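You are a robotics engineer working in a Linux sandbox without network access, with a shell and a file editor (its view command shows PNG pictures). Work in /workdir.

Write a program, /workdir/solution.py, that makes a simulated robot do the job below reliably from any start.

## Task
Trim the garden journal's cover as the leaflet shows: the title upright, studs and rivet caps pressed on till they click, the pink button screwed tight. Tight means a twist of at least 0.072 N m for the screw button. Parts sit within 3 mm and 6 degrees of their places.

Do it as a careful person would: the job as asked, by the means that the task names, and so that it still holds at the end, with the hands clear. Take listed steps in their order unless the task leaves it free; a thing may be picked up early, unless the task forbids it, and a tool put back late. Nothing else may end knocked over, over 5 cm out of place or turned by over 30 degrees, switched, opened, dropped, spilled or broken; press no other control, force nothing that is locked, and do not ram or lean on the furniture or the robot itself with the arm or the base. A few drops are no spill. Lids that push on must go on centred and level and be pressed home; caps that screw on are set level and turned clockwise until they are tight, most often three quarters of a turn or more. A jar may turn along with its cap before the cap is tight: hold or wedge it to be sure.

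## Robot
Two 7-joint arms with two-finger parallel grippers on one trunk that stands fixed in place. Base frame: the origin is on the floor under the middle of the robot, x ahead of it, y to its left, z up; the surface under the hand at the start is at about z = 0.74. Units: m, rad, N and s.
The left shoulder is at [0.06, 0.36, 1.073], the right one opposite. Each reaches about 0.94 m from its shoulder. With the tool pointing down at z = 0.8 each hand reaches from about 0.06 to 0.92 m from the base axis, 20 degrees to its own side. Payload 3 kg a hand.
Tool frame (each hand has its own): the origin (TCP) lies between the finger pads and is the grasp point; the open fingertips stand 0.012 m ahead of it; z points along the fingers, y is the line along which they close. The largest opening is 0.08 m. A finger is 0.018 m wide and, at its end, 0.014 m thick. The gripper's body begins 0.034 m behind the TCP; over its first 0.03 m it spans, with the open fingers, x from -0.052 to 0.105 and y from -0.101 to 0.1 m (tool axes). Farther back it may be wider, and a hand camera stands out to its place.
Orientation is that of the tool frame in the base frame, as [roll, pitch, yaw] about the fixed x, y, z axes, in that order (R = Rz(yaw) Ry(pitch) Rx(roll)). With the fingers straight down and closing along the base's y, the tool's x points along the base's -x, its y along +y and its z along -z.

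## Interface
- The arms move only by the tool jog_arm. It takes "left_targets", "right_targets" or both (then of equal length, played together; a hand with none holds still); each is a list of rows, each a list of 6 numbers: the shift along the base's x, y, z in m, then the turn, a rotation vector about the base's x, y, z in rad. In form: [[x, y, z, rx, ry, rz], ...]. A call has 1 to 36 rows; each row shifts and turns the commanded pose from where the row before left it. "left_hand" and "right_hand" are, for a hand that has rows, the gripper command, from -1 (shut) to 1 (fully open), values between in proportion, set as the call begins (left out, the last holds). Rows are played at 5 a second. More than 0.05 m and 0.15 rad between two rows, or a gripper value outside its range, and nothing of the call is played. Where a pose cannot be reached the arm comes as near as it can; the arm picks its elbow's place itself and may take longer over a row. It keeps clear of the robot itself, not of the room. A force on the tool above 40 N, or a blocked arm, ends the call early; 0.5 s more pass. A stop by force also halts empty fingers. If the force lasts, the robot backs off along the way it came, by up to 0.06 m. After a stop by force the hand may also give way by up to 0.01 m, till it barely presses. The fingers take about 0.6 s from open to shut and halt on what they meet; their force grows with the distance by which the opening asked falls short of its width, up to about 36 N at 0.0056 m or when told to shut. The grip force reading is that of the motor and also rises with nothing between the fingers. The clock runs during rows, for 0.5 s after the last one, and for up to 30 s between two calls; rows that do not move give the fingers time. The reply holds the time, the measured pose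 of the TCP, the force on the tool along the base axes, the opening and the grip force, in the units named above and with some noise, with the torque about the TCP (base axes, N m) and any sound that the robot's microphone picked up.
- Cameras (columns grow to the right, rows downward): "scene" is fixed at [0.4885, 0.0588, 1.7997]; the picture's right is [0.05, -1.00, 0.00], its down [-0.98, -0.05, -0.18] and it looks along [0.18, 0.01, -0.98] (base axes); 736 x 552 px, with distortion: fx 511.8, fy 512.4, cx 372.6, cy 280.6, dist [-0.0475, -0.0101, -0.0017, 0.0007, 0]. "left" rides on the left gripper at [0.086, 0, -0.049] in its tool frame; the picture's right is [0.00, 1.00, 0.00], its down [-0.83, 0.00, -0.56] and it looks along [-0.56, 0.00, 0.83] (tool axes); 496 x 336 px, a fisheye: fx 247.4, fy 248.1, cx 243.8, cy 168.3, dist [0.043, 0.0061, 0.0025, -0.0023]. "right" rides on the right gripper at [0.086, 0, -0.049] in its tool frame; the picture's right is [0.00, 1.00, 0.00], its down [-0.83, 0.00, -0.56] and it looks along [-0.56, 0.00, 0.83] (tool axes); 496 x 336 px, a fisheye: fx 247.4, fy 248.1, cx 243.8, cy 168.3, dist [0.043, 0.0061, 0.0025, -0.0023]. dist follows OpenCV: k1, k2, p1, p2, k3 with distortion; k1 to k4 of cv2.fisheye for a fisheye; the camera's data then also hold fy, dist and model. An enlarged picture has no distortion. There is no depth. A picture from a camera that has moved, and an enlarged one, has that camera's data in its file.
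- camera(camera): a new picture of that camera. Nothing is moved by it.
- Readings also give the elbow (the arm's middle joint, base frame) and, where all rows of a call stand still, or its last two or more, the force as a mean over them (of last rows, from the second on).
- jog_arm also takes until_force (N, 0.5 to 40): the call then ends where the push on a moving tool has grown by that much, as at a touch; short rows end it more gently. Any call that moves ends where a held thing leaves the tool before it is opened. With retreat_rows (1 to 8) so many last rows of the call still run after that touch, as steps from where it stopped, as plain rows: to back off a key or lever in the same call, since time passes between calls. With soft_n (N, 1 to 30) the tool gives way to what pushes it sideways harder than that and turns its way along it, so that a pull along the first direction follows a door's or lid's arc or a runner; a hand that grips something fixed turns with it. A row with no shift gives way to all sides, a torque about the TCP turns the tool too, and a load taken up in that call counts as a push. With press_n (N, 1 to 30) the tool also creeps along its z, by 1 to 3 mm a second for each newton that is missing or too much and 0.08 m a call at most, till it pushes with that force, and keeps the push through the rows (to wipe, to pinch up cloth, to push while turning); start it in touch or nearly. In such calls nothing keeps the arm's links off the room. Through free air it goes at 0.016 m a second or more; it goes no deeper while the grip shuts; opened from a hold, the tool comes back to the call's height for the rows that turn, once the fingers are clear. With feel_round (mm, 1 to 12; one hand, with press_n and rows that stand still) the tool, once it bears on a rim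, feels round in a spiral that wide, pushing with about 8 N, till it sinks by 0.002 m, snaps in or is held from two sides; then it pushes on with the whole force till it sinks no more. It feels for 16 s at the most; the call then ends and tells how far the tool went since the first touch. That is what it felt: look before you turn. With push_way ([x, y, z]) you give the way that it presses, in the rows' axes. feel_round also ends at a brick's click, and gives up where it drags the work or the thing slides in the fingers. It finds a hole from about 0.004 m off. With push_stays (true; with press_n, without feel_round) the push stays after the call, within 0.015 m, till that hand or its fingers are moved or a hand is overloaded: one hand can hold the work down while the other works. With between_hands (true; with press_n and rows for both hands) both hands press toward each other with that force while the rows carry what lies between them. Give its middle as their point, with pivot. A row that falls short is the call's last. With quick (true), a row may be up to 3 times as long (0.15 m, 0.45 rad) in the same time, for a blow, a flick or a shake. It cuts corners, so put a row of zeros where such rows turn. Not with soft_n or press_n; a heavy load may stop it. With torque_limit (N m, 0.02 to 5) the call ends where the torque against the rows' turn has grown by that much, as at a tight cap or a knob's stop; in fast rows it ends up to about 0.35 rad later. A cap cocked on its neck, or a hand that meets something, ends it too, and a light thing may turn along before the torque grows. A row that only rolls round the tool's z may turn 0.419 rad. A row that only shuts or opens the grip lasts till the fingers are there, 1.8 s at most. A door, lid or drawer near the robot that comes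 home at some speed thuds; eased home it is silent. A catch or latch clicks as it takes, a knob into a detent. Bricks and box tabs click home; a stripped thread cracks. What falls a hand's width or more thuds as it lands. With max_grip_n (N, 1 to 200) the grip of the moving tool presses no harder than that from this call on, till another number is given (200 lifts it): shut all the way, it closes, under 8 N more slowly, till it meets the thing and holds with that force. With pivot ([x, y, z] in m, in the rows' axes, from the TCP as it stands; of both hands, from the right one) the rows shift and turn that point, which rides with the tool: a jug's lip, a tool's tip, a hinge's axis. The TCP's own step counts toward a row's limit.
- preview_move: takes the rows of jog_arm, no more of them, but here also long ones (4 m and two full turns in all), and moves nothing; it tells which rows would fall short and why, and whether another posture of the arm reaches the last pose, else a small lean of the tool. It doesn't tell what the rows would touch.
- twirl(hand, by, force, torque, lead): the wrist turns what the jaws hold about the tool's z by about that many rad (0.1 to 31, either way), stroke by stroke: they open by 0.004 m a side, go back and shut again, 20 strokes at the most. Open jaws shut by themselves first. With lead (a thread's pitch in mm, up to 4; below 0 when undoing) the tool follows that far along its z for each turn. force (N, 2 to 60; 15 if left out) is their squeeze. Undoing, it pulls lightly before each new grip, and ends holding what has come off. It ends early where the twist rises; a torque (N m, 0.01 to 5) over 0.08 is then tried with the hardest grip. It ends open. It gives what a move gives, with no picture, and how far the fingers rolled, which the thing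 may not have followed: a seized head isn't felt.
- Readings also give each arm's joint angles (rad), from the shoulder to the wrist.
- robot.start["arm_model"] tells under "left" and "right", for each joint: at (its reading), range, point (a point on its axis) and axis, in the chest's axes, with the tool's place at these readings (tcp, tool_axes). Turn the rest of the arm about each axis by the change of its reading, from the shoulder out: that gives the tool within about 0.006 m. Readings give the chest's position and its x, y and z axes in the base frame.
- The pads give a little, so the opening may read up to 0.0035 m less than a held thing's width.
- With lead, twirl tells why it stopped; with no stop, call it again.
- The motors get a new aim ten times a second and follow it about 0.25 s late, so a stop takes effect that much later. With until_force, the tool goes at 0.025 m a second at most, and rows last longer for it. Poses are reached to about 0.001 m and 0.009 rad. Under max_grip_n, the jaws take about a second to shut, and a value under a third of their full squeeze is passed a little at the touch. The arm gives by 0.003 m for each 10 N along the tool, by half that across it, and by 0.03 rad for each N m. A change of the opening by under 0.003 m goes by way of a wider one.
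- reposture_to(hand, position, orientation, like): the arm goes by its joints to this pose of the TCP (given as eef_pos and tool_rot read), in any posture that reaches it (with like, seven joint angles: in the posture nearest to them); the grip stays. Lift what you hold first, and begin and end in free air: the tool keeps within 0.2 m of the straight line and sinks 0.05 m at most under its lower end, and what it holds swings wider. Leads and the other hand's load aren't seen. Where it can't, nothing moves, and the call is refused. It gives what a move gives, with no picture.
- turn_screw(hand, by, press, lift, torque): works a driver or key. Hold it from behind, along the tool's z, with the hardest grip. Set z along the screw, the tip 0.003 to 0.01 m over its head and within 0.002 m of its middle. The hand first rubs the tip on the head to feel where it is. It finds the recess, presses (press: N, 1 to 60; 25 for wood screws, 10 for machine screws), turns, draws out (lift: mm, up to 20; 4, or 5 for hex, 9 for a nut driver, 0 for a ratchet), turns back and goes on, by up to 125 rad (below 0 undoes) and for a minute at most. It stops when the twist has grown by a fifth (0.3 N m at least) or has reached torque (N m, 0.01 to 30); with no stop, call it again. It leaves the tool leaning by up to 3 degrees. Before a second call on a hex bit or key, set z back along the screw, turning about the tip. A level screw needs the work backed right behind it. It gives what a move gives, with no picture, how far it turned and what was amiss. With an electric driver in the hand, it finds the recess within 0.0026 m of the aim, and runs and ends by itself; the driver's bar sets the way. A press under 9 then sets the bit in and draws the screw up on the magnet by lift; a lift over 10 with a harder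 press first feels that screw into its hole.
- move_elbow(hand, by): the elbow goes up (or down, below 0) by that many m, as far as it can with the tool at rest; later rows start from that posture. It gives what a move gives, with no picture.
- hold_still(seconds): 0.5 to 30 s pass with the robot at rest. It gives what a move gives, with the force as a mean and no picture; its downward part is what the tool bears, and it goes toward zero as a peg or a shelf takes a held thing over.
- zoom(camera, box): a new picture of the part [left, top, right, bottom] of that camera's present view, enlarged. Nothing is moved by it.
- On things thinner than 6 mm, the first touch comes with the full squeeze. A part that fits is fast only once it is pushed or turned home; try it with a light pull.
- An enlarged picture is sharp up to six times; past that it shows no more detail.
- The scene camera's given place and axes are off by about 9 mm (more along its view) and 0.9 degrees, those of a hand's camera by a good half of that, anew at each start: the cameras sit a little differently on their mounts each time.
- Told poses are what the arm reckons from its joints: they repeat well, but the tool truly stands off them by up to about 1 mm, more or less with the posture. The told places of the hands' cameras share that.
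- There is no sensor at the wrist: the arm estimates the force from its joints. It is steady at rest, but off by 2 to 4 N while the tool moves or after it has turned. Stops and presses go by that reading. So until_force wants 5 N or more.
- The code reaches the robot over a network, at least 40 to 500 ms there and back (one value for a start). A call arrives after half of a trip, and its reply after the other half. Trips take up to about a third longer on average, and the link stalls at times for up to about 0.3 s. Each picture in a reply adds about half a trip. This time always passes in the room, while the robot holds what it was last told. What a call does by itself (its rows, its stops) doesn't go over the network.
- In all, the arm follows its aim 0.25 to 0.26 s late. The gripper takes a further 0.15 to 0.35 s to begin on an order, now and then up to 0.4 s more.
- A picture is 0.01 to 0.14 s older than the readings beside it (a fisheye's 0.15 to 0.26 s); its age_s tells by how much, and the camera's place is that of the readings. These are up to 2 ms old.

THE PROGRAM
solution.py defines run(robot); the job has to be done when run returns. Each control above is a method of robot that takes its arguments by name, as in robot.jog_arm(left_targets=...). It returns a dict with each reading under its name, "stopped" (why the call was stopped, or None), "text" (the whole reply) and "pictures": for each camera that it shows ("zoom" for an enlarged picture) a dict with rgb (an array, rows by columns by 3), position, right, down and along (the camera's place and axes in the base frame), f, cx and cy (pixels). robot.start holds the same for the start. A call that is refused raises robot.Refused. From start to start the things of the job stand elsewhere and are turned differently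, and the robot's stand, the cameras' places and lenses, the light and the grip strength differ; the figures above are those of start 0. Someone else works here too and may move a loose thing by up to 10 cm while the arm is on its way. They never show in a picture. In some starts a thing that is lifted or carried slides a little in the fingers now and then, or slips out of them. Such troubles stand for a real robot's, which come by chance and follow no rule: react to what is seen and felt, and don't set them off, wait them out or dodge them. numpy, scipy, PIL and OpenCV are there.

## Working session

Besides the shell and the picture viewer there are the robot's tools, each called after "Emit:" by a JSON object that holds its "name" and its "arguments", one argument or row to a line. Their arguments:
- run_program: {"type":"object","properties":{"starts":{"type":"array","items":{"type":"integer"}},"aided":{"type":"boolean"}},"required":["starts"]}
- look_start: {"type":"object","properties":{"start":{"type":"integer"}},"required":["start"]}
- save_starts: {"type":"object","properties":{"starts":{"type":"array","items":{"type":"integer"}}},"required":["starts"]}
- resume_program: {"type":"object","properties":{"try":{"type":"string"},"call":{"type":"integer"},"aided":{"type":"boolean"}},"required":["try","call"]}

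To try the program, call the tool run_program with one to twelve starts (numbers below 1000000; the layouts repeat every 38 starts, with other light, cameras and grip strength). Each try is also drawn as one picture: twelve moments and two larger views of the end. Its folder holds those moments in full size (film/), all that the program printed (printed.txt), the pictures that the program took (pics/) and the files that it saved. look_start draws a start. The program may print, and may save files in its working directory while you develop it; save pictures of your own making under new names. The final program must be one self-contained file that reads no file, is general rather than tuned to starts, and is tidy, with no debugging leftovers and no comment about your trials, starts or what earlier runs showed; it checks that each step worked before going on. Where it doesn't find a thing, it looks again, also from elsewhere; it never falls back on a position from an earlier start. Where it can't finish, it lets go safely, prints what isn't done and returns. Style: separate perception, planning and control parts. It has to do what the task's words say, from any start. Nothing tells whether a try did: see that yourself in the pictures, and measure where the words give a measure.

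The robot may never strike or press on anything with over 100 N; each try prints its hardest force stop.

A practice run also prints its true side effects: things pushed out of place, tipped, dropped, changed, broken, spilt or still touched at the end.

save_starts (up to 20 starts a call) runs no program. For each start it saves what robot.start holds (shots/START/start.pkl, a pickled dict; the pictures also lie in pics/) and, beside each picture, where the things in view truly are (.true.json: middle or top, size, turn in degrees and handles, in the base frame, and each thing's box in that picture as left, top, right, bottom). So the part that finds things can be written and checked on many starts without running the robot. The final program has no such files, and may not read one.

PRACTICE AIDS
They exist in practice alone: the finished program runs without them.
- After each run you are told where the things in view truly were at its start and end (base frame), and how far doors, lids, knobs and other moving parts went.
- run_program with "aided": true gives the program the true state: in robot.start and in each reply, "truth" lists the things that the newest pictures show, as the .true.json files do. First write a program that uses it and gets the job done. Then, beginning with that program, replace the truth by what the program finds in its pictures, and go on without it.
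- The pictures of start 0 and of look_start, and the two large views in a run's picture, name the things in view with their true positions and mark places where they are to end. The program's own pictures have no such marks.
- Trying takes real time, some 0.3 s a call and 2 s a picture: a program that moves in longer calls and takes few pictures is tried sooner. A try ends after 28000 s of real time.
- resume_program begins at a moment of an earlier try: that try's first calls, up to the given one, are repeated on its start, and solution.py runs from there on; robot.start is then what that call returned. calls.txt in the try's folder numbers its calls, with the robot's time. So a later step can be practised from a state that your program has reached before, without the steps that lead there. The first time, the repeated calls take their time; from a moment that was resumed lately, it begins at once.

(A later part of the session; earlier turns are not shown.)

```bash
cd /workdir; cat src/30_plan.py
```

```text
# ======================================================================================
# Planning
# ======================================================================================

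DOWN = np.diag([-1.0, 1.0, -1.0])                # fingers down, camera on the robot's side
PAD_MIDDLE = np.array([0, 0, 3.5]) * MM
FINGER_GAP = 0.7 * MM                            # the least room under the fingertips
CARRY_HEIGHT = 56 * MM                           # of the TCP above the cover
THREADED = 4.0 * MM                              # a plate is let go at least this far down its post
LEAST_HOLD, FIRM_HOLD = 2 * MM, 3 * MM           # of a part's flank: to lift it, and to press it on
RUN_UP = 5 * MM                                  # a push starts this far from the knob
RELAY_COST = 5.0                                 # costs are such that 1 is like 10 degrees of lean
EASY, HARD = 3.5, 8.5                            # the costs of a grip that can wait, and of one that barely works


@lru_cache(maxsize=8192)
def tool_axes(yaw, lean=0.0, roll=0.0):
    """A positive lean, about the line of closing, raises the camera."""
    return turn(yaw * UP) @ DOWN @ Rotation.from_euler("YX", [lean, roll]).as_matrix()


def tilt_of(axes):
    """The level rotation vector that takes a downward tool to the tool's direction."""
    return unit(np.array([axes[1, 2], -axes[0, 2], 0])) * np.arccos(np.clip(-axes[2, 2], -1, 1))


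@lru_cache(maxsize=64)
def hand_points(narrowest, widest):
    """Points (tool frame) of the fingers as they sweep between two openings, and of the rest of the hand."""
    def filled(step, *spans):
        return box_corners(*(np.linspace(a, b, 1 + int(np.ceil(abs(b - a) / step))) for a, b in spans)) * MM

    inner, outer = narrowest / MM / 2, widest / MM / 2
    finger = np.r_[filled(4.5, (-9, 9), (inner, outer + 14.5), (-5, 12)),
                   filled(6, (-10, 10), (inner + 14, outer + 21), (-14, -20)),
                   filled(6, (-11, 11), (inner + 14, outer + 26), (-22, -28))]
    body = np.r_[filled(8, (-15, 15), (-102, 102), (-34.5, -34.5)), filled(8, (-20, 20), (-102, 102), (-40, -40)),
                 filled(8, (-24, 24), (-102, 102), (-55, -55)), filled(8, (-52, -30), (-16, 16), (-45.5, -80)),
                 filled(10, (30, 88), (-15, 15), (-47, -57)), filled(12, (75, 110), (-15, 15), (-61, -82)),
                 filled(16, (-32, 32), (-102, 102), (-80, -112)),
                 np.concatenate([lifted(circle(52, corners=20), z) for z in range(-250, -100, 20)]) * MM]
    return np.r_[finger, finger * [1, -1, 1]], body


def headroom(tool, relief, *openings):
    """How far the hand could sink before it meets the relief, with the fingers anywhere between these openings."""
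    fingers, body = map(tool.outward, hand_points(round(min(openings), 3), round(max(openings), 3)))
    return min(np.min(fingers[:, 2] - relief.under(fingers, relief.near)),
               np.min(body[:, 2] - relief.under(body, relief.wide)))


class Reach:
    """Which poses one arm's tool can take, and how comfortably."""
    FULL_STRETCH = 0.7175                        # from shoulder to wrist
    WRIST_TO_TOOL, WRIST_OFFSET = 0.207, 0.088
    TWIST_RANGE = 2.75                           # of the last joint, either way
    CROSSING = 0.24                              # how far the hand may go to the other arm's side

    def __init__(self, shoulder):
        self.shoulder = np.array(shoulder)
        self.side = np.sign(shoulder[1])

    def heading(self, point):
        return float(np.arctan2(point[1] - self.shoulder[1], point[0] - self.shoulder[0]))

    def may_get_to(self, point):
        return flat_distance(point, self.shoulder) < 0.92 and self.side * point[1] > -self.CROSSING

    def easy_yaw(self, point):
        """The tool's yaw with the last joint in the middle of its range."""
        return self.heading(point) - 0.79 * self.side

    def yaw(self, tool):
        """The tool's yaw, within half a turn of the easy one."""
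        raw = Pose(tool.at, turn(-tilt_of(tool.axes)) @ tool.axes @ DOWN).yaw
        return self.easy_yaw(tool.at) + wrap(raw - self.easy_yaw(tool.at))

    def stretch(self, tool):
        way = tool.at - self.WRIST_TO_TOOL * tool.axes[:, 2] - self.shoulder
        along = way @ tool.axes[:, 2]
        return float(np.hypot(along, np.sqrt(way @ way - along ** 2) - self.WRIST_OFFSET))

    def cost(self, tool):
        """0 for an easy pose, more for an awkward one, infinite for one that the arm cannot take."""
        stretch = self.stretch(tool)
        if not 0.26 < stretch < self.FULL_STRETCH or self.side * tool.at[1] < -self.CROSSING:
            return np.inf
        twist = abs(self.yaw(tool) - self.easy_yaw(tool.at))
        if twist > self.TWIST_RANGE:
            return np.inf
        return max(0, stretch - 0.69) / 0.015 + 0.1 * twist ** 2 + 3 * max(0, -self.side * tool.at[1])

    def drawn_in(self, tool, relief, opening=FULL_OPENING):
        """The nearest pose toward the shoulder, or above it, that is within reach and in free air."""
        inward = unit((self.shoulder - tool.at) * [1, 1, 0])
        for _ in range(100):
            if self.stretch(tool) > self.FULL_STRETCH:
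                tool = tool.moved(4 * MM * inward)
            elif headroom(tool, relief, opening) < 12 * MM:
                tool = tool.moved(3 * MM * (inward + UP))
            else:
                break
        return tool

    def path(self, start, goal, relief, opening):
        """Poses from one pose in free air to another, with the last joint kept in its range."""
        ends = np.array([[*pose.at, *tilt_of(pose.axes), self.yaw(pose)] for pose in (start, goal)])
        change = ends[1] - ends[0]
        count = int(max(np.linalg.norm(change[:3]) / 0.035, np.linalg.norm(change[3:]) / 0.13)) + 1
        return [self.drawn_in(Pose(way[:3], turn(way[3:6]) @ tool_axes(way[6])), relief, opening)
                for way in np.linspace(*ends, count + 1)[1:-1]] + [goal]


# ---------------------------------------------------------------- where to look from

def viewpoint(reach, mount, point, relief, yaw, lean, distance):
    """A tool pose with the camera aimed at a point, as nearly as the arm's reach and the relief allow."""
    axes = tool_axes(yaw, lean)
    return reach.drawn_in(Pose(point - axes @ mount.outward(distance * UP), axes), relief)


def close_viewpoints(reach, mount, point, relief, yaw, height):
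    """Tool poses at about a height, and near a yaw, that see a point freely from different sides."""
    sights = []
    for lean, swing in product((0, 20 * DEG, 35 * DEG), (0, 50, -50, 100, -100, 150, -150, 200, -200, 250, -250)):
        if abs(yaw + swing * DEG - reach.easy_yaw(point)) > reach.TWIST_RANGE - 0.1:
            continue
        axes = tool_axes(yaw + swing * DEG, lean)
        distance = (point[2] - height - axes[2] @ mount.at) / (axes[2] @ mount.axes[:, 2])
        tool = viewpoint(reach, mount, point, relief, yaw + swing * DEG, lean, max(distance, 0.15))
        eye = tool @ mount
        sight = unit(point - eye.at)
        if (sight @ eye.axes[:, 2] > np.cos(18 * DEG) and not relief.hides(point - 8 * MM * UP, eye.at)
                and all(sight @ other < np.cos(18 * DEG) for other in sights)):
            sights.append(sight)
            yield tool
    yield viewpoint(reach, mount, point, relief, reach.heading(point), 0.4, 0.22)


# ---------------------------------------------------------------- how to grip and where to let go

@dataclass
class Grip:
    """A pose at which one arm's fingers close on a part, or open from it."""
    reach: Reach
    cost: float
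    tool: Pose
    opening: float
    hold: float = 0.0         # how much of the part's flank the pads will cover


def cheapest(grips):
    return min((grip for grip in grips if grip and grip.cost < np.inf), key=lambda grip: grip.cost, default=None)


def distrust(tool, tried):
    """The cost of setting the fingers where they have been tried before."""
    return 2.5 * sum(np.linalg.norm(tool.at - old.at) < 9 * MM and abs(tool.axes[:, 1] @ old.axes[:, 1]) > 0.93
                     for old in tried)


def grip_frame(part):
    """The part's pose; for a round one turned about its axis so that y is level and x points downhill."""
    if part.kind.symmetry:
        return part.pose
    if part.pose.tilt < 15 * DEG and part.kind.is_knob:
        return Pose.level(part.middle - part.kind.middle)
    axis = part.pose.axes[:, 2]
    return Pose(part.pose.at, turn(np.arctan2(axis[1], axis[0]) * UP) @ turn([0, part.pose.tilt, 0]))


def spins(kind):
    """The turns about its axis that leave a part the same."""
    return np.arange(0, 2 * np.pi - DEG, kind.symmetry or 10 * DEG)


def hold_on(kind, held):
    """How much of a held part's flank the pads cover."""
    return FINGERTIP - held.outward(kind.waist)[2] + kind.waist[2] - abs(held.axes[1, 2]) * kind.width / 2


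@dataclass(order=True)
class Way:
    """How the fingers may stand on a part; in mm and degrees."""
    cost: float
    along: float              # from the part's usual grip toward its end
    yaw: float                # the tool's turns against the part
    lean: float
    roll: float
    across: float             # how far the part is off the middle of a pad
    sweep: float              # and off the middle between the pads; closing sweeps a knob there, which adds reach


@lru_cache(maxsize=None)
def ways_to_grip(kind):
    """The cheapest first."""
    strip = kind in (CARD, FRAME)
    farthest = (FULL_OPENING - kind.width) / MM / 2 - 3
    choices = product(range(-36, 37, 18) if strip else [0],
                      (0, -25, 25, -50, 50) if kind is KEY else [0], (0, 180) if kind in (CARD, KEY) else [0],
                      {*range(-180, 180, 5), *np.arange(2.5, 25, 5)},
                      (*range(-12, 13, 2), -20, 20, -28, 28) if strip else range(-24, 25, 12) if kind is KEY else [0],
                      (0, -4, 4, -7, 7), np.linspace(-farthest, farthest, 5) if kind.is_knob else [0])
    return sorted(Way(abs(along) / 9 + abs(yaw) / 15 + max(lean / 10, -lean / 8) + abs(roll) / 3
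                      + (across / 4.6) ** 4 + 2 * bool(sweep) + abs(sweep) / 30, along, yaw + end, lean, roll, across, sweep)
                  for along, yaw, end, lean, roll, across, sweep in choices)


def grip_at(reach, part, relief, way, spin, tried):
    """The grip in a given way that goes as deep as is useful and as the relief allows, or None."""
    kind = part.kind
    axes = part.pose.axes @ tool_axes(way.yaw * DEG + spin, way.lean * DEG, way.roll * DEG)
    if axes[2, 2] > -np.cos(51 * DEG) or abs(axes[2, 1]) > 0.45:
        return None
    waist = part.pose.outward(kind.waist + [way.along * MM, 0, 0])
    depth = kind.waist[2] - 2.3 * MM if kind.is_knob and part.pose.tilt < 1 else max(6.5, 3.5 + abs(way.roll) / 4) * MM
    deepest = Pose(waist - axes @ [way.across * MM, way.sweep * MM, FINGERTIP - depth], axes)
    if reach.stretch(deepest) > 0.722:
        return None
    ground_error = relief.under(waist) - part.corners[:, 2].min()
    ground_error *= abs(ground_error) < 3 * MM
    options = []
    for play, narrowness in ((6 * MM, 1), (14 * MM, 0)):
        opening = min(kind.width + play + 2 * abs(way.sweep) * MM, FULL_OPENING)
        room = ground_error + headroom(deepest, relief, kind.width, opening)
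        for gap, lowness in ((0.5 * MM, 1), (2.3 * MM, 0)):
            tool = deepest.moved(max(0, gap - room) * UP)
            hold = hold_on(kind, tool.inverse() @ Pose(waist, part.pose.axes) @ Pose.level(-kind.waist))
            if hold <= LEAST_HOLD or abs(tool.inward(waist)[0]) > 8 * MM:
                break
            cost = reach.cost(tool) + narrowness + lowness + max(0, 5.5 - hold / MM) ** 2 / 3 + distrust(tool, tried)
            options.append(Grip(reach, cost, tool, opening, hold))
        if not options:
            break
    return cheapest(options)


def release(reach, kind, tool, relief, fall):
    """Letting go at a tool pose, or as little above it as the relief allows if that is less than `fall`."""
    cost = reach.cost(tool)
    if cost == np.inf:
        return None
    options = []
    for play, crowding in ((10 * MM, 0), (5 * MM, 0.7)):
        short = max(0, FINGER_GAP - headroom(tool, relief, kind.width, kind.width + play))
        if short <= fall:
            options.append(Grip(reach, cost + crowding + 0.2 * short / MM, tool.moved(short * UP), kind.width + play))
    return cheapest(options)


def placing(reach, place, held, journal, relief, slack=0.0, near=None):
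    """How to put a held part in its place, or at most `slack` short of it. Of equal ways, the nearest to a pose."""
    kind = place.kind
    fall = (0 if kind.is_knob else place.rise - THREADED) + slack
    options = []
    for spin in spins(kind):
        tool = journal @ place.pose @ Pose.level(np.zeros(3), spin) @ held.inverse()
        option = release(reach, kind, tool, relief, fall) if tool.axes[2, 2] < -np.cos(31 * DEG) else None
        if option and near:
            option.cost += abs(reach.yaw(tool) - reach.yaw(near)) / (30 * DEG)
        options.append(option)
    return cheapest(options)


def hand_over(reach, point, relief, opening, slide=np.zeros(3)):
    """The most upright pose with the middle between the fingertips at a point, and with room to slide from there."""
    options = []
    for yaw, lean in product(range(0, 360, 10), range(0, 21, 4)):
        axes = tool_axes(yaw * DEG, lean * DEG)
        tool = Pose(point - FINGERTIP * axes[:, 2], axes)
        along = [tool.moved(share * slide) for share in ((0, 0.5, 1) if slide.any() else (0,))]
        if all(reach.cost(pose) < np.inf and headroom(pose, relief, opening) > MM for pose in along):
            options.append(Grip(reach, reach.cost(tool) + lean, tool, opening))
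    return cheapest(options)


def best_grip(reaches, part, scene, places=(), dearest=np.inf):
    """The grip, by either arm, that brings a part to one of the places most easily, directly or by way of the table."""
    kind, best = part.kind, None
    relief, *reliefs = (scene.relief(pick=part, place=place) for place in (None, *places))
    reaches = [reach for reach in reaches if reach.may_get_to(part.middle)]
    for way, reach in product(ways_to_grip(kind), reaches):
        cost = way.cost
        if cost >= dearest:
            break
        if abs(np.hypot(way.lean, way.roll) - part.pose.tilt / DEG) > 50:
            continue
        grip = cheapest(grip_at(reach, part, relief, way, spin, scene.tried) for spin in spins(kind))
        if not grip or cost + grip.cost >= dearest:
            continue
        if places:
            held = grip.tool.inverse() @ part.pose
            firm = not kind.is_knob or grip.hold > FIRM_HOLD + 0.5 * MM
            direct = firm and cheapest(placing(reach, place, held, scene.journal, at_place)
                                       for place, at_place in zip(places, reliefs))
            cost += direct.cost if direct else RELAY_COST
        if cost + grip.cost < dearest:
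            best = replace(grip, cost=cost + grip.cost)
            dearest = best.cost
    return best


def free_spots(scene, kind, near):
    """Spots on the bare table that both arms reach, the roomiest and nearest first."""
    relief = scene.relief()
    room = relief.room_over(scene.table)
    spots = level_grid((0.46, -0.16), (0.69, 0.17), scene.table, 0.02).reshape(-1, 3)
    spare = np.minimum(relief.under(spots, room) - kind.shape.radius, 75 * MM)
    return spots[np.argsort(np.linalg.norm(spots - near, axis=1) + np.abs(spots[:, 1]) - 10 * spare)]


def setting_down(reach, kind, held, spot_on_table, relief, yaw):
    """How to put a held part on the table as nearly upright, and as near to a yaw, as the hand can."""
    options = []
    for tool_yaw, lean in product(range(0, 360, 20), np.arange(-60, 61, 2.5)):
        turned = Pose(np.zeros(3), tool_axes(tool_yaw * DEG, lean * DEG))
        part = Thing(kind, turned @ held)
        tool = turned.moved(spot_on_table - [*part.centre[:2], part.corners[:, 2].min()])
        option = release(reach, kind, tool, relief, 12 * MM)
        if option:
            tilt = part.pose.tilt / DEG
            option.cost += 45 + abs(tilt - 90) if kind.is_knob and tilt > 45 else tilt      # or else on its side
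            option.cost += 2 * abs(wrap(part.pose.yaw - yaw, kind.symmetry or 1e-6))
        options.append(option)
    return cheapest(options)


# ---------------------------------------------------------------- shifting a part that cannot be gripped

def slides_to_room(part, relief):
    """The shifts by which a part can slide without falling off, those that give it the most room first."""
    outline = part.pose.outward(lifted(walk_round(part.kind.shape.loops[0], 60)[0], 0))
    floor = max(part.corners[:, 2].min(), relief.under(outline).min())
    ceiling = np.maximum(outline[:, 2], relief.under(outline)) + 2 * MM
    room = np.minimum(relief.room_over(floor + 2 * MM), 30 * MM)
    slides = [slide for length in (10, 20, 35, 50) for slide in lifted(circle(length * MM, corners=16), 0)
              if np.mean(np.all(relief.under(np.linspace(outline, outline + slide, 20)) < ceiling, axis=0)) > 0.97
              and relief.under(part.centre + slide) > floor - 12 * MM]
    downhill = part.pose.axes[:, 2] * (not part.kind.is_knob)
    return sorted(slides, key=lambda slide: -relief.under(outline + slide, room).mean()
                  - 0.3 * slide @ downhill + 0.05 * np.linalg.norm(slide))


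def drag(reach, part, scene):
    """Where to set the shut fingers on a part, and the shift by which they draw it into the open; or None."""
    relief, shape = scene.relief(pick=part), part.kind.shape
    face = part.pose.outward(lifted(0.8 * walk_round(shape.loops[0], 12)[0], shape.height))
    if part.kind.is_knob:
        face = lifted([part.middle[:2]], part.corners[:, 2].max())
    elif part.pose.tilt > 55 * DEG:                # it stands on edge, and is pulled over by its top
        face = part.corners[[part.corners[:, 2].argmax()]]
    for slide in slides_to_room(part, relief)[:12]:
        options = [hand_over(reach, point, relief, 0, slide) for point in face]
        best = cheapest(replace(option, cost=option.cost / 10 + 2 * distrust(option.tool, scene.tried)
                                + np.linalg.norm(option.tool.at - part.centre - slide) / (10 * MM))
                        for option in options if option)
        if best:
            return best.tool, slide
    return None


def pusher_hold(lean):
    """The label frame's pose in a slanting grip on its end, which makes it stand out like a long finger."""
    return (Pose(FRAME.waist + [39 * MM, 0, 0], tool_axes(0, lean * DEG)) @ Pose.level([4 * MM, 0, -6 * MM])).inverse()


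def pusher_grip(reach, frame, scene):
    """The most slanting such grip that there is room for."""
    relief = scene.relief(pick=frame)
    ends = [frame.pose @ Pose.level(np.zeros(3), spin) for spin in spins(FRAME)]
    grips = (cheapest(release(reach, FRAME, end @ pusher_hold(lean).inverse(), relief, 8 * MM) for end in ends)
             for lean in (62, 58, 54, 50, 45))
    return next(filter(None, grips), None)


def stroke(reach, held, knob, slide, relief):
    """The tool pose at which the side of the held frame's tip meets a knob, to take it along by `slide`; or None."""
    way, shape = unit(slide), knob.kind.shape
    outline = held.outward(np.concatenate([lifted(FRAME.shape.rim, z) for z in (0, FRAME.shape.height)]))
    foot = np.array([*knob.middle[:2], relief.under(knob.middle)]) - shape.radius * way
    options = []
    for side, lean, roll in product((1, -1), np.arange(-5, 31, 2.5), (0, 8, 16)):
        yaw = np.arctan2(way[1], way[0]) + side * np.pi / 2
        axes = turn(roll * DEG * np.cross(UP, way)) @ tool_axes(yaw, lean * DEG)
        points = outline @ axes.T
        tip = points[points[:, 2] < points[:, 2].min() + 6 * MM]
        contact = tip[tip @ way > np.max(tip @ way) - 1.5 * MM].mean(axis=0)
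        tool = Pose(foot - [*contact[:2], tip[:, 2].min()], axes)
        along = [tool.moved(shift) for shift in np.linspace(-RUN_UP * way, slide, 4)]
        cost = max(reach.cost(along[0]), reach.cost(along[-1]))
        if cost < np.inf:
            swept = np.concatenate([pose.outward(outline) for pose in along])
            rise = max(np.max(relief.under(swept) - swept[:, 2]) + MM,
                       3 * MM - min(headroom(pose, relief, FRAME.width) for pose in along))
            if rise < 0.65 * min(shape.flank, shape.radius):
                options.append(Grip(reach, cost + roll / 16 + rise / MM, tool.moved(rise * UP), FRAME.width))
    return cheapest(options)


def push_route(reaches, reach, held, knob, scene):
    """The spots by which the fewest short strokes take a knob to where it can be gripped; empty if there are none."""
    relief = scene.relief(pick=knob)
    room = relief.room_over(scene.table)
    least_room = min(knob.kind.shape.radius + MM, relief.under(knob.middle, room))
    others = replace(scene, things=[thing for thing in scene.things if thing is not knob])
    routes, visited = [(knob, [])], set()
    for here, route in routes:
        for slide in lifted(circle(25 * MM, corners=24), 0):
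            there = replace(knob, pose=here.pose.moved(slide))
            cell = tuple(np.round(there.middle / (12 * MM)))
            if (cell not in visited and relief.under(np.linspace(here.middle, there.middle), room).min() >= least_room
                    and stroke(reach, held, here, slide, relief)):
                visited.add(cell)
                routes.append((there, route + [there.pose.at]))
                if best_grip(reaches, there, others, dearest=HARD - 1.5):
                    return routes[-1][1]
    return []
```

```bash
cd /workdir; cat src/40_control.py; head -300 src/50_job.py
```

```text
# ======================================================================================
# Control
# ======================================================================================

STILL = [0.0] * 6
TOUCH = 7.0                                      # N: the push that ends a guarded move


class Setback(Exception):
    """A step did not go as planned."""


class Arm:
    """One arm with its gripper and camera."""

    def __init__(self, robot, side):
        self.robot, self.side = robot, side
        self.clicks = 0
        self.take(robot.start)
        self.camera = Camera(robot.start["pictures"][side], self.tool)
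        chest = Pose(np.array(robot.start["chest position"]), np.transpose(robot.start["chest axes"]))
        self.reach = Reach(chest.outward(robot.start["arm_model"][side]["point"][0]))

    def take(self, reply):
        """Keep the readings of a reply, and count the parts heard to click on, less those that pop off."""
        if f"{self.side}_eef_pos" in reply:
            self.tool = Pose(np.array(reply[f"{self.side}_eef_pos"]),
                             Rotation.from_euler("xyz", reply[f"{self.side}_tool_rot"]).as_matrix())
            self.opening = reply[f"{self.side}_opening"]
            self.joints = reply[f"{self.side}_joint angles"]
        heard = " ".join(line for line in (reply.get("text") or "").splitlines() if line.startswith("heard"))
        self.clicks += heard.count("snap") + heard.count("click") - heard.count("pop")
        return reply

    def jog(self, rows, opening=None, **options):
        """Play rows. Returns why the motion ended early, or None."""
        if opening is not None:
            options[f"{self.side}_hand"] = float(np.clip(2 * opening / FULL_OPENING - 1, -1, 1))
        for first in range(0, len(rows), 36):
            options[f"{self.side}_targets"] = [[float(value) for value in row] for row in rows[first:first + 36]]
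            stopped = self.take(self.robot.jog_arm(**options))["stopped"]
            if stopped:
                return stopped
        return None

    def follow(self, poses, stride=45 * MM, **options):
        """Go through the poses in straight lines and come to rest. The arm's aim moves in whole mm."""
        rows, last = [], self.tool
        for pose in poses:
            shift, rotation = np.round(pose.at - last.at, 3), turn_between(last.axes, pose.axes)
            count = int(max(np.linalg.norm(shift) / stride, np.linalg.norm(rotation) / 0.145)) + 1
            rows += [np.r_[shift, rotation] / count] * count
            last = last.moved(shift, rotation)
        return self.jog(rows + [STILL] * 2, **options)

    def move(self, *poses, **options):
        """Go through free air."""
        stopped = self.follow(poses, **options)
        if stopped:
            raise Setback(stopped)

    def settle(self, goal):
        """Go to a nearby pose as exactly as the arm can."""
        for _ in range(3):
            if (np.abs(goal.at - self.tool.at).max() < 0.6 * MM
                    and np.linalg.norm(turn_between(self.tool.axes, goal.axes)) < 0.6 * DEG):
                return
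            self.move(goal, stride=15 * MM)
        if np.linalg.norm(goal.at - self.tool.at) > 2 * MM:
            raise Setback("the arm does not reach the pose")

    @property
    def twisted(self):
        """Whether the elbow has wandered to the side, which takes the shoulder toward the end of its range."""
        return abs(self.joints[2]) > 0.7

    def untwist(self):
        """Bring the elbow back above the forearm. The tool ends where it is now, but needs free air all round."""
        straight = np.multiply(self.joints, [0, 1, 0, 1, 0, 1, 0])
        self.take(self.robot.reposture_to(hand=self.side, position=self.tool.at.tolist(), like=straight.tolist(),
                                          orientation=Rotation.from_matrix(self.tool.axes).as_euler("xyz").tolist()))

    def feel_to(self, height, stride=3 * MM):
        """Go straight up or down to a height, or till the tool twice meets something. Returns the way left."""
        for _ in range(2):
            way = height - self.tool.at[2]
            gently = [way + short for short in np.arange(5, 0, -1) * MM if way + short < 0]
            if not self.follow([self.tool.moved(step * UP) for step in (*gently, way)], stride, until_force=TOUCH):
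                break
        return abs(self.tool.at[2] - height)

    def press(self, force, **options):
        """Push straight down."""
        return self.jog([STILL] * 8, press_n=force, push_way=[0, 0, -1], **options)

    def draw_along(self, slide):
        """Slide slowly while bearing lightly on what lies under the fingertips."""
        count = int(np.linalg.norm(slide) / (1.5 * MM)) + 1
        self.jog([STILL] * 4 + [slide / count] * count, press_n=TOUCH, soft_n=2 * TOUCH, push_way=[0, 0, -1])

    def open(self, opening):
        self.jog([STILL] * 4, opening)

    def twirl(self, angle, torque):
        """Turn what stands between the fingers as a screw. Returns whether it reached the torque."""
        reply = self.take(self.robot.twirl(hand=self.side, by=angle, torque=torque, lead=float(np.copysign(0.7, angle))))
        return "rose to the torque" in (reply["stopped"] or "")

    def holds(self, kind):
        return abs(self.opening - (kind.width - MM)) < 3 * MM

    def look(self, point=None, radius=np.inf, screens=()):
        """A view of what lies within a radius of a point, or the widest view that there is."""
        target = self.camera.mount.outward(UP) if point is None else self.tool.inward(point)
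        box = self.camera.box_round(target, max(0.17, np.arctan2(radius, np.linalg.norm(target - self.camera.mount.at))))
        reply = self.take(self.robot.zoom(camera=self.side, box=box))
        return View(reply["pictures"]["zoom"], self.camera, self.tool, self.opening, screens)


# ======================================================================================
# The job
# ======================================================================================

TRIES_PER_PART = 8
LIGHT_PRESS, FIRM_PRESS = 12.0, 25.0             # N, on caps and studs
TIGHT = 0.11                                     # N m, with a margin over the 0.072 that is asked for


class Job:
    def __init__(self, robot):
        self.robot = robot
        self.arms = [Arm(robot, "left"), Arm(robot, "right")]
        self.reaches = {arm.reach: arm for arm in self.arms}
        self.arm = None                          # the arm at work; the other one is parked
        self.scene = None
        self.journals = {}                       # the journal's pose as each arm reckons it
        self.load = None                         # the part in the hand, with its pose in the tool frame
        self.earlier_clicks = 0                  # those heard before the present part was taken up

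    @property
    def clicks(self):
        return sum(arm.clicks for arm in self.arms)

    @property
    def clicked(self):
        return self.clicks > self.earlier_clicks

    # ------------------------------------------------------------ getting about

    def relief(self):
        return self.scene.relief() if self.scene else Relief(TABLE_GUESS)

    @property
    def carry_height(self):
        return (self.scene.table if self.scene else TABLE_GUESS) + COVER_HEIGHT + CARRY_HEIGHT

    def above(self, tool):
        """The pose raised so far that the hand and its load clear everything on the table."""
        lowest = tool.outward(self.load.corners)[:, 2].min() + 20 * MM if self.load else np.inf
        return tool.moved(max(0, self.carry_height - min(tool.at[2], lowest)) * UP)

    def travel(self, goal, opening=None):
        """Rise to the carrying height and go through free air to a pose, or to that height above it."""
        arm, start = self.arm, self.above(self.arm.tool)
        path = arm.reach.path(start, self.above(goal), self.relief(), max(opening or 0, arm.opening))
        if opening is not None and start.at[2] > arm.tool.at[2] + 5 * MM:
            arm.move(start)
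        arm.move(start, *path, opening=opening)

    def park(self):
        self.travel(Pose(self.arm.reach.shoulder + [0.32, 0.17 * self.arm.reach.side, -0.05], DOWN))
        if self.arm.twisted:
            self.arm.untwist()

    def use(self, arm):
        if self.arm not in (arm, None):
            self.park()
        self.arm = arm
        if arm in self.journals:
            self.scene.journal = self.journals[arm]

    def nearer_arm(self, point):
        return min(self.arms, key=lambda arm: flat_distance(arm.reach.shoulder, point))

    def overlook(self, point, swing=0.0, distance=0.33):
        """A wide view from well above a point."""
        arm = self.arm
        self.travel(viewpoint(arm.reach, arm.camera.mount, np.array(point), self.relief(),
                              arm.reach.heading(point) + swing * arm.reach.side, 0.4, distance), FULL_OPENING)
        return arm.look()

    def close_views(self, thing, yaw):
        """Go to one viewpoint of a thing after another. Yields whether enough of them have been visited."""
        arm = self.arm
        tools = list(islice(close_viewpoints(arm.reach, arm.camera.mount, thing.centre,
                                             self.scene.relief(pick=thing), yaw, self.carry_height), 3))
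        for tool in tools:
            self.travel(tool, FULL_OPENING)
            yield tool is not tools[0] or len(tools) == 1

    def look_at(self, thing, margin=12 * MM):
        """A close view of a thing. Where the journal may hide some of a knob, its cover is left out."""
        cover = self.scene.journal.outward(lifted(rectangle(*COVER_SIZE), 0) + COVER_MIDDLE)
        screens = [self.arm.tool.inward(cover)] if thing.kind.is_knob and thing.middle[2] < cover[0, 2] - 0.02 else []
        return self.arm.look(thing.centre, np.linalg.norm(thing.corners - thing.centre, axis=1).max() + margin, screens)

    # ------------------------------------------------------------ learning the table

    def survey(self):
        """Look over the table with both hands, calibrate their cameras and find everything."""
        views = []
        self.use(self.arms[1])
        for arm in self.arms:
            self.use(arm)
            side = arm.reach.side
            overviews = [self.overlook((x, 0.05 + side * y, TABLE_GUESS)) for x, y in ((0.55, 0.26), (0.76, 0.28), (0.72, 0))]
            arm.camera.table_tones = np.median(np.concatenate([view.tones[view.clear > 0] for view in overviews]), axis=0)
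            views += overviews + self.calibrate(overviews)
        self.scene.fixtures = find_leaflet(views, self.scene.table)
        self.scene.scan(views, (*HOLDERS, *PLATES, *KNOBS))
        for plate in self.scene.all_of(*PLATES):
            self.scene.note_pegs(plate)

    def calibrate(self, overviews):
        """Calibrate the working arm's camera. Returns the views of the journal that it took for that."""
        arm = self.arm
        for attempt in range(4):
            journal = self.scene.journal if self.journals else find_journal(overviews, TABLE_GUESS)
            if journal is None:
                overviews = [self.overlook((0.6 + 0.05 * attempt, y, TABLE_GUESS), -0.4 * attempt) for y in (0.3, 0.1, -0.1)]
                continue
            self.scene = Scene(journal, find_leaflet(overviews, TABLE_GUESS))
            views = []
            for swing, lean in ((-2.3, 0.3), (-1.2, 0.0), (1.1, 0.0), (0.0, 0.1)):
                yaw = arm.reach.heading(journal.at) + (swing + 0.15 * attempt) * arm.reach.side
                self.travel(viewpoint(arm.reach, arm.camera.mount, journal.at, self.relief(), yaw, lean, 0.21), FULL_OPENING)
                views.append(arm.look(journal.outward(COVER_MIDDLE), 0.12))
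            self.travel(arm.tool.moved([-0.15, 0.03 * attempt * arm.reach.side, 0]), 30 * MM)
            journal = calibrate(arm.look(arm.tool.outward(PAD_MIDDLE), 36 * MM), views, journal)
            if journal:
                self.journals[arm] = self.scene.journal = journal
                return views
        raise Setback(f"the {arm.side} camera does not find the journal's posts")

    def search(self, kind, near):
        """Look for a missing part, first where it was last known and then all over the table."""
        scene = self.scene
        spots = sorted(level_grid((0.45, -0.4), (0.86, 0.51), scene.table, 0.2).reshape(-1, 3),
                       key=lambda point: flat_distance(point, near))
        near = np.array([*np.clip(near[:2], (0.45, -0.5), (0.86, 0.5)), scene.table])
        views = []
        for point, swing in [(near, 0), (near, -2.4), *product(spots, [0]), *product(spots, [-2.4])]:
            if self.arm.reach.side * point[1] < -0.15:
                self.use(next(arm for arm in self.arms if arm is not self.arm))
            views.append(self.overlook(point, swing, 0.27))
            scene.scan(views[-1:], KNOBS)
            scene.scan(views[-1:], [kind], (0, PEG_SHOULDER - 4 * MM, COVER_HEIGHT + 4 * MM))
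            for hunch in scene.hunches(views, kind, near) if len(views) == 2 else ():
                if scene.lacks(kind):
                    self.examine(hunch, self.arm.reach.yaw(self.arm.tool))
            if not scene.lacks(kind):
                return

    def find(self, kind):
        """The loose parts of a kind; any that are missing are looked for."""
        if self.scene.lacks(kind):
            self.search(kind, self.arm.tool.at)
        if not self.scene.all_of(kind):
            raise Setback(f"no {kind.name} is to be found")
        return self.scene.all_of(kind)

    def examine(self, part, yaw):
        """Look at a loose part closely and return it as it is now, or None if it is not there."""
        scene, kind = self.scene, part.kind
        views = []
        for enough in self.close_views(part, yaw):
            if not views:
                wide = self.arm.look()
                scene.forget(part)
                scene.scan([wide], KNOBS)
                seen = scene.sightings(wide, kind, part.middle[2] - kind.middle[2] - scene.table, 4 * MM)
                part = nearest(seen, part.middle, kind.shape.radius + 15 * MM) or part
                scene.forget(part)
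            views.append(self.look_at(part, 10 * MM + kind.shape.radius / 3))
            found = measure(views, part) if enough else None
            if found:
                found = replace(found, pose=grip_frame(found))
                scene.note(found)
                return found
        return None

    def go_to(self, part, plan):
        """Bring the better arm to a part and look closely. Returns the part and what grip `plan` gives for it."""
        grip = plan(part)
        for _ in range(2):
            reach = grip.reach if grip else self.nearer_arm(part.middle).reach
            self.use(self.reaches[reach])
            part = self.examine(part, reach.yaw(grip.tool) if grip else reach.heading(part.middle))
            if part is None:
                raise Setback("the part is not where it was seen")
            grip = plan(part)
            if grip is None or grip.reach is reach:
                break
        return part, grip

    # ------------------------------------------------------------ handling a part

    def pick(self, part, grip):
        if grip is None:
            raise Setback(f"no hand can grip the {part.kind.name}")
        self.use(self.reaches[grip.reach])
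        arm, kind = self.arm, part.kind
        self.scene.tried.append(grip.tool)
        self.travel(grip.tool, grip.opening)
        arm.settle(grip.tool.moved((np.ptp(part.corners[:, 2]) + 14 * MM) * UP))
        spare = grip.hold - FIRM_HOLD
        beyond = 3 * MM if abs(spare) < MM else 0       # a shallow grip goes on down to the touch
        if arm.feel_to(grip.tool.at[2] - beyond, 5 * MM) > beyond + max(spare, 1.5 * MM):
            raise Setback("the hand met something beside the part")
        arm.open(0)
        self.scene.forget(part)
        held = arm.tool.inverse() @ part.pose
        if not arm.holds(kind) or arm.feel_to(arm.tool.at[2] + 14 * MM, 4 * MM) > 4 * MM or not arm.holds(kind):
            self.let_go(grip.opening)
            raise Setback("the part did not come up with the fingers")
        self.load = Thing(kind, held.moved([0, -held.outward(kind.waist)[1], 0]))
        self.scene.tried.clear()

    def draw_out(self, part):
        """Draw a part that lies too awkwardly to be gripped into the open, under the fingertips."""
        arm = self.arm
        plan = drag(arm.reach, part, self.scene)
        if plan is None:
            raise Setback(f"no hand can get at the {part.kind.name}")
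        tool, slide = plan
        self.scene.tried.append(tool)
        self.travel(tool, 0)
        arm.settle(tool.moved((np.ptp(part.corners[:, 2]) + 5 * MM) * UP))
        arm.feel_to(tool.at[2])
        arm.draw_along(slide)
        self.let_go(0)
        self.scene.forget(part)
        self.scene.note(replace(part, pose=part.pose.moved(slide)))

    def let_go(self, opening):
        self.arm.open(opening)
        self.load = None
        self.arm.move(self.arm.tool.moved(15 * MM * UP), self.above(self.arm.tool), stride=15 * MM)

    def check_load(self):
        """Measure how the part lies in the fingers now."""
        arm, kind = self.arm, self.load.kind
        if not arm.holds(kind):
            raise Setback("the part has left the fingers")
        held = measure_in_hand(self.look_at(Thing(kind, arm.tool @ self.load.pose)), kind, self.load.pose)
        if held is None:
            raise Setback("the part does not lie in the fingers as it should")
        return held

    def set_down(self):
        """Put the held part on a free spot of the table, to be gripped anew."""
        arm, scene, kind = self.arm, self.scene, self.load.kind
        relief = scene.relief()
        plans = (setting_down(arm.reach, kind, self.load.pose, point, relief, scene.journal.yaw - np.pi / 2)
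                 for point in free_spots(scene, kind, arm.tool.at)[::4])
        plan = next(filter(None, plans), None)
        if plan is None:
            raise Setback("there is no room to put the part down")
        self.travel(plan.tool)
        arm.move(plan.tool.moved(25 * MM * UP), stride=25 * MM)
        if arm.feel_to(plan.tool.at[2], 5 * MM) > 7 * MM:
            raise Setback("something stands where the part was to be put down")
        scene.note(Thing(kind, Pose.level([*arm.tool.outward(self.load.middle)[:2], scene.table],
                                          (arm.tool @ self.load.pose).yaw)))
        self.let_go(plan.opening)

    def line_up(self, place, plan, relief):
        """Bring the held part exactly over its posts. Returns the final plan and the part's pose in the hand."""
        arm, scene = self.arm, self.scene
        self.travel(plan.tool)
        view = arm.look(screens=[self.load.corners])
        self.journals[arm] = scene.journal = refine_journal(view, scene.journal, scene.bare_posts, 4 * MM,
                                                            np.array([1.5 * MM, 1.5 * MM, 0.15 * MM, 0.3 * DEG]))[0]
        held = self.load.pose
        for measured in range(5):
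            plan = placing(arm.reach, place, held, scene.journal, relief, 2 * MM, plan.tool)
            if plan is None:
                raise Setback("the part cannot be fitted as it lies in the fingers")
            lowest = Thing(place.kind, plan.tool @ held).corners[:, 2].min()
            over = plan.tool.moved((scene.journal.at[2] + place.seat + place.rise + 5 * MM - lowest) * UP)
            shift, rotation = over.at - arm.tool.at, turn_between(arm.tool.axes, over.axes)
            if np.linalg.norm(rotation) > 12 * DEG:
                self.travel(over)
            arm.settle(over)
            if measured and np.linalg.norm(shift) < 2 * MM and np.linalg.norm(rotation) < 2 * DEG:
                return plan, held
            held = self.check_load()
        raise Setback("the part keeps shifting in the fingers")

    def height_over_seat(self, place, held):
        return (self.arm.tool @ held).at[2] - self.scene.journal.at[2] - place.seat

    def thread_on(self, place, plan, held):
        """Lower the held part over its posts, feeling round for them if it catches on their tips."""
        arm = self.arm
        if arm.feel_to(plan.tool.at[2]) > 1.2 * MM and self.height_over_seat(place, held) > place.rise - 2.5 * MM:
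            arm.press(10, feel_round=3)
            if not self.clicked and self.height_over_seat(place, self.check_load()) > place.rise - 2 * MM:
                raise Setback("the part does not go onto its post")

    def put_on(self, places):
        """Put the held part on one of the places and return that, or put it down for another grip."""
        arm, scene, kind = self.arm, self.scene, self.load.kind
        reliefs = {place: scene.relief(place=place) for place in places}
        plans = {place: placing(arm.reach, place, self.load.pose, scene.journal, reliefs[place], slack=MM)
                 for place in places}
        if not any(plans.values()) or (kind.is_knob and hold_on(kind, self.load.pose) < FIRM_HOLD):
```

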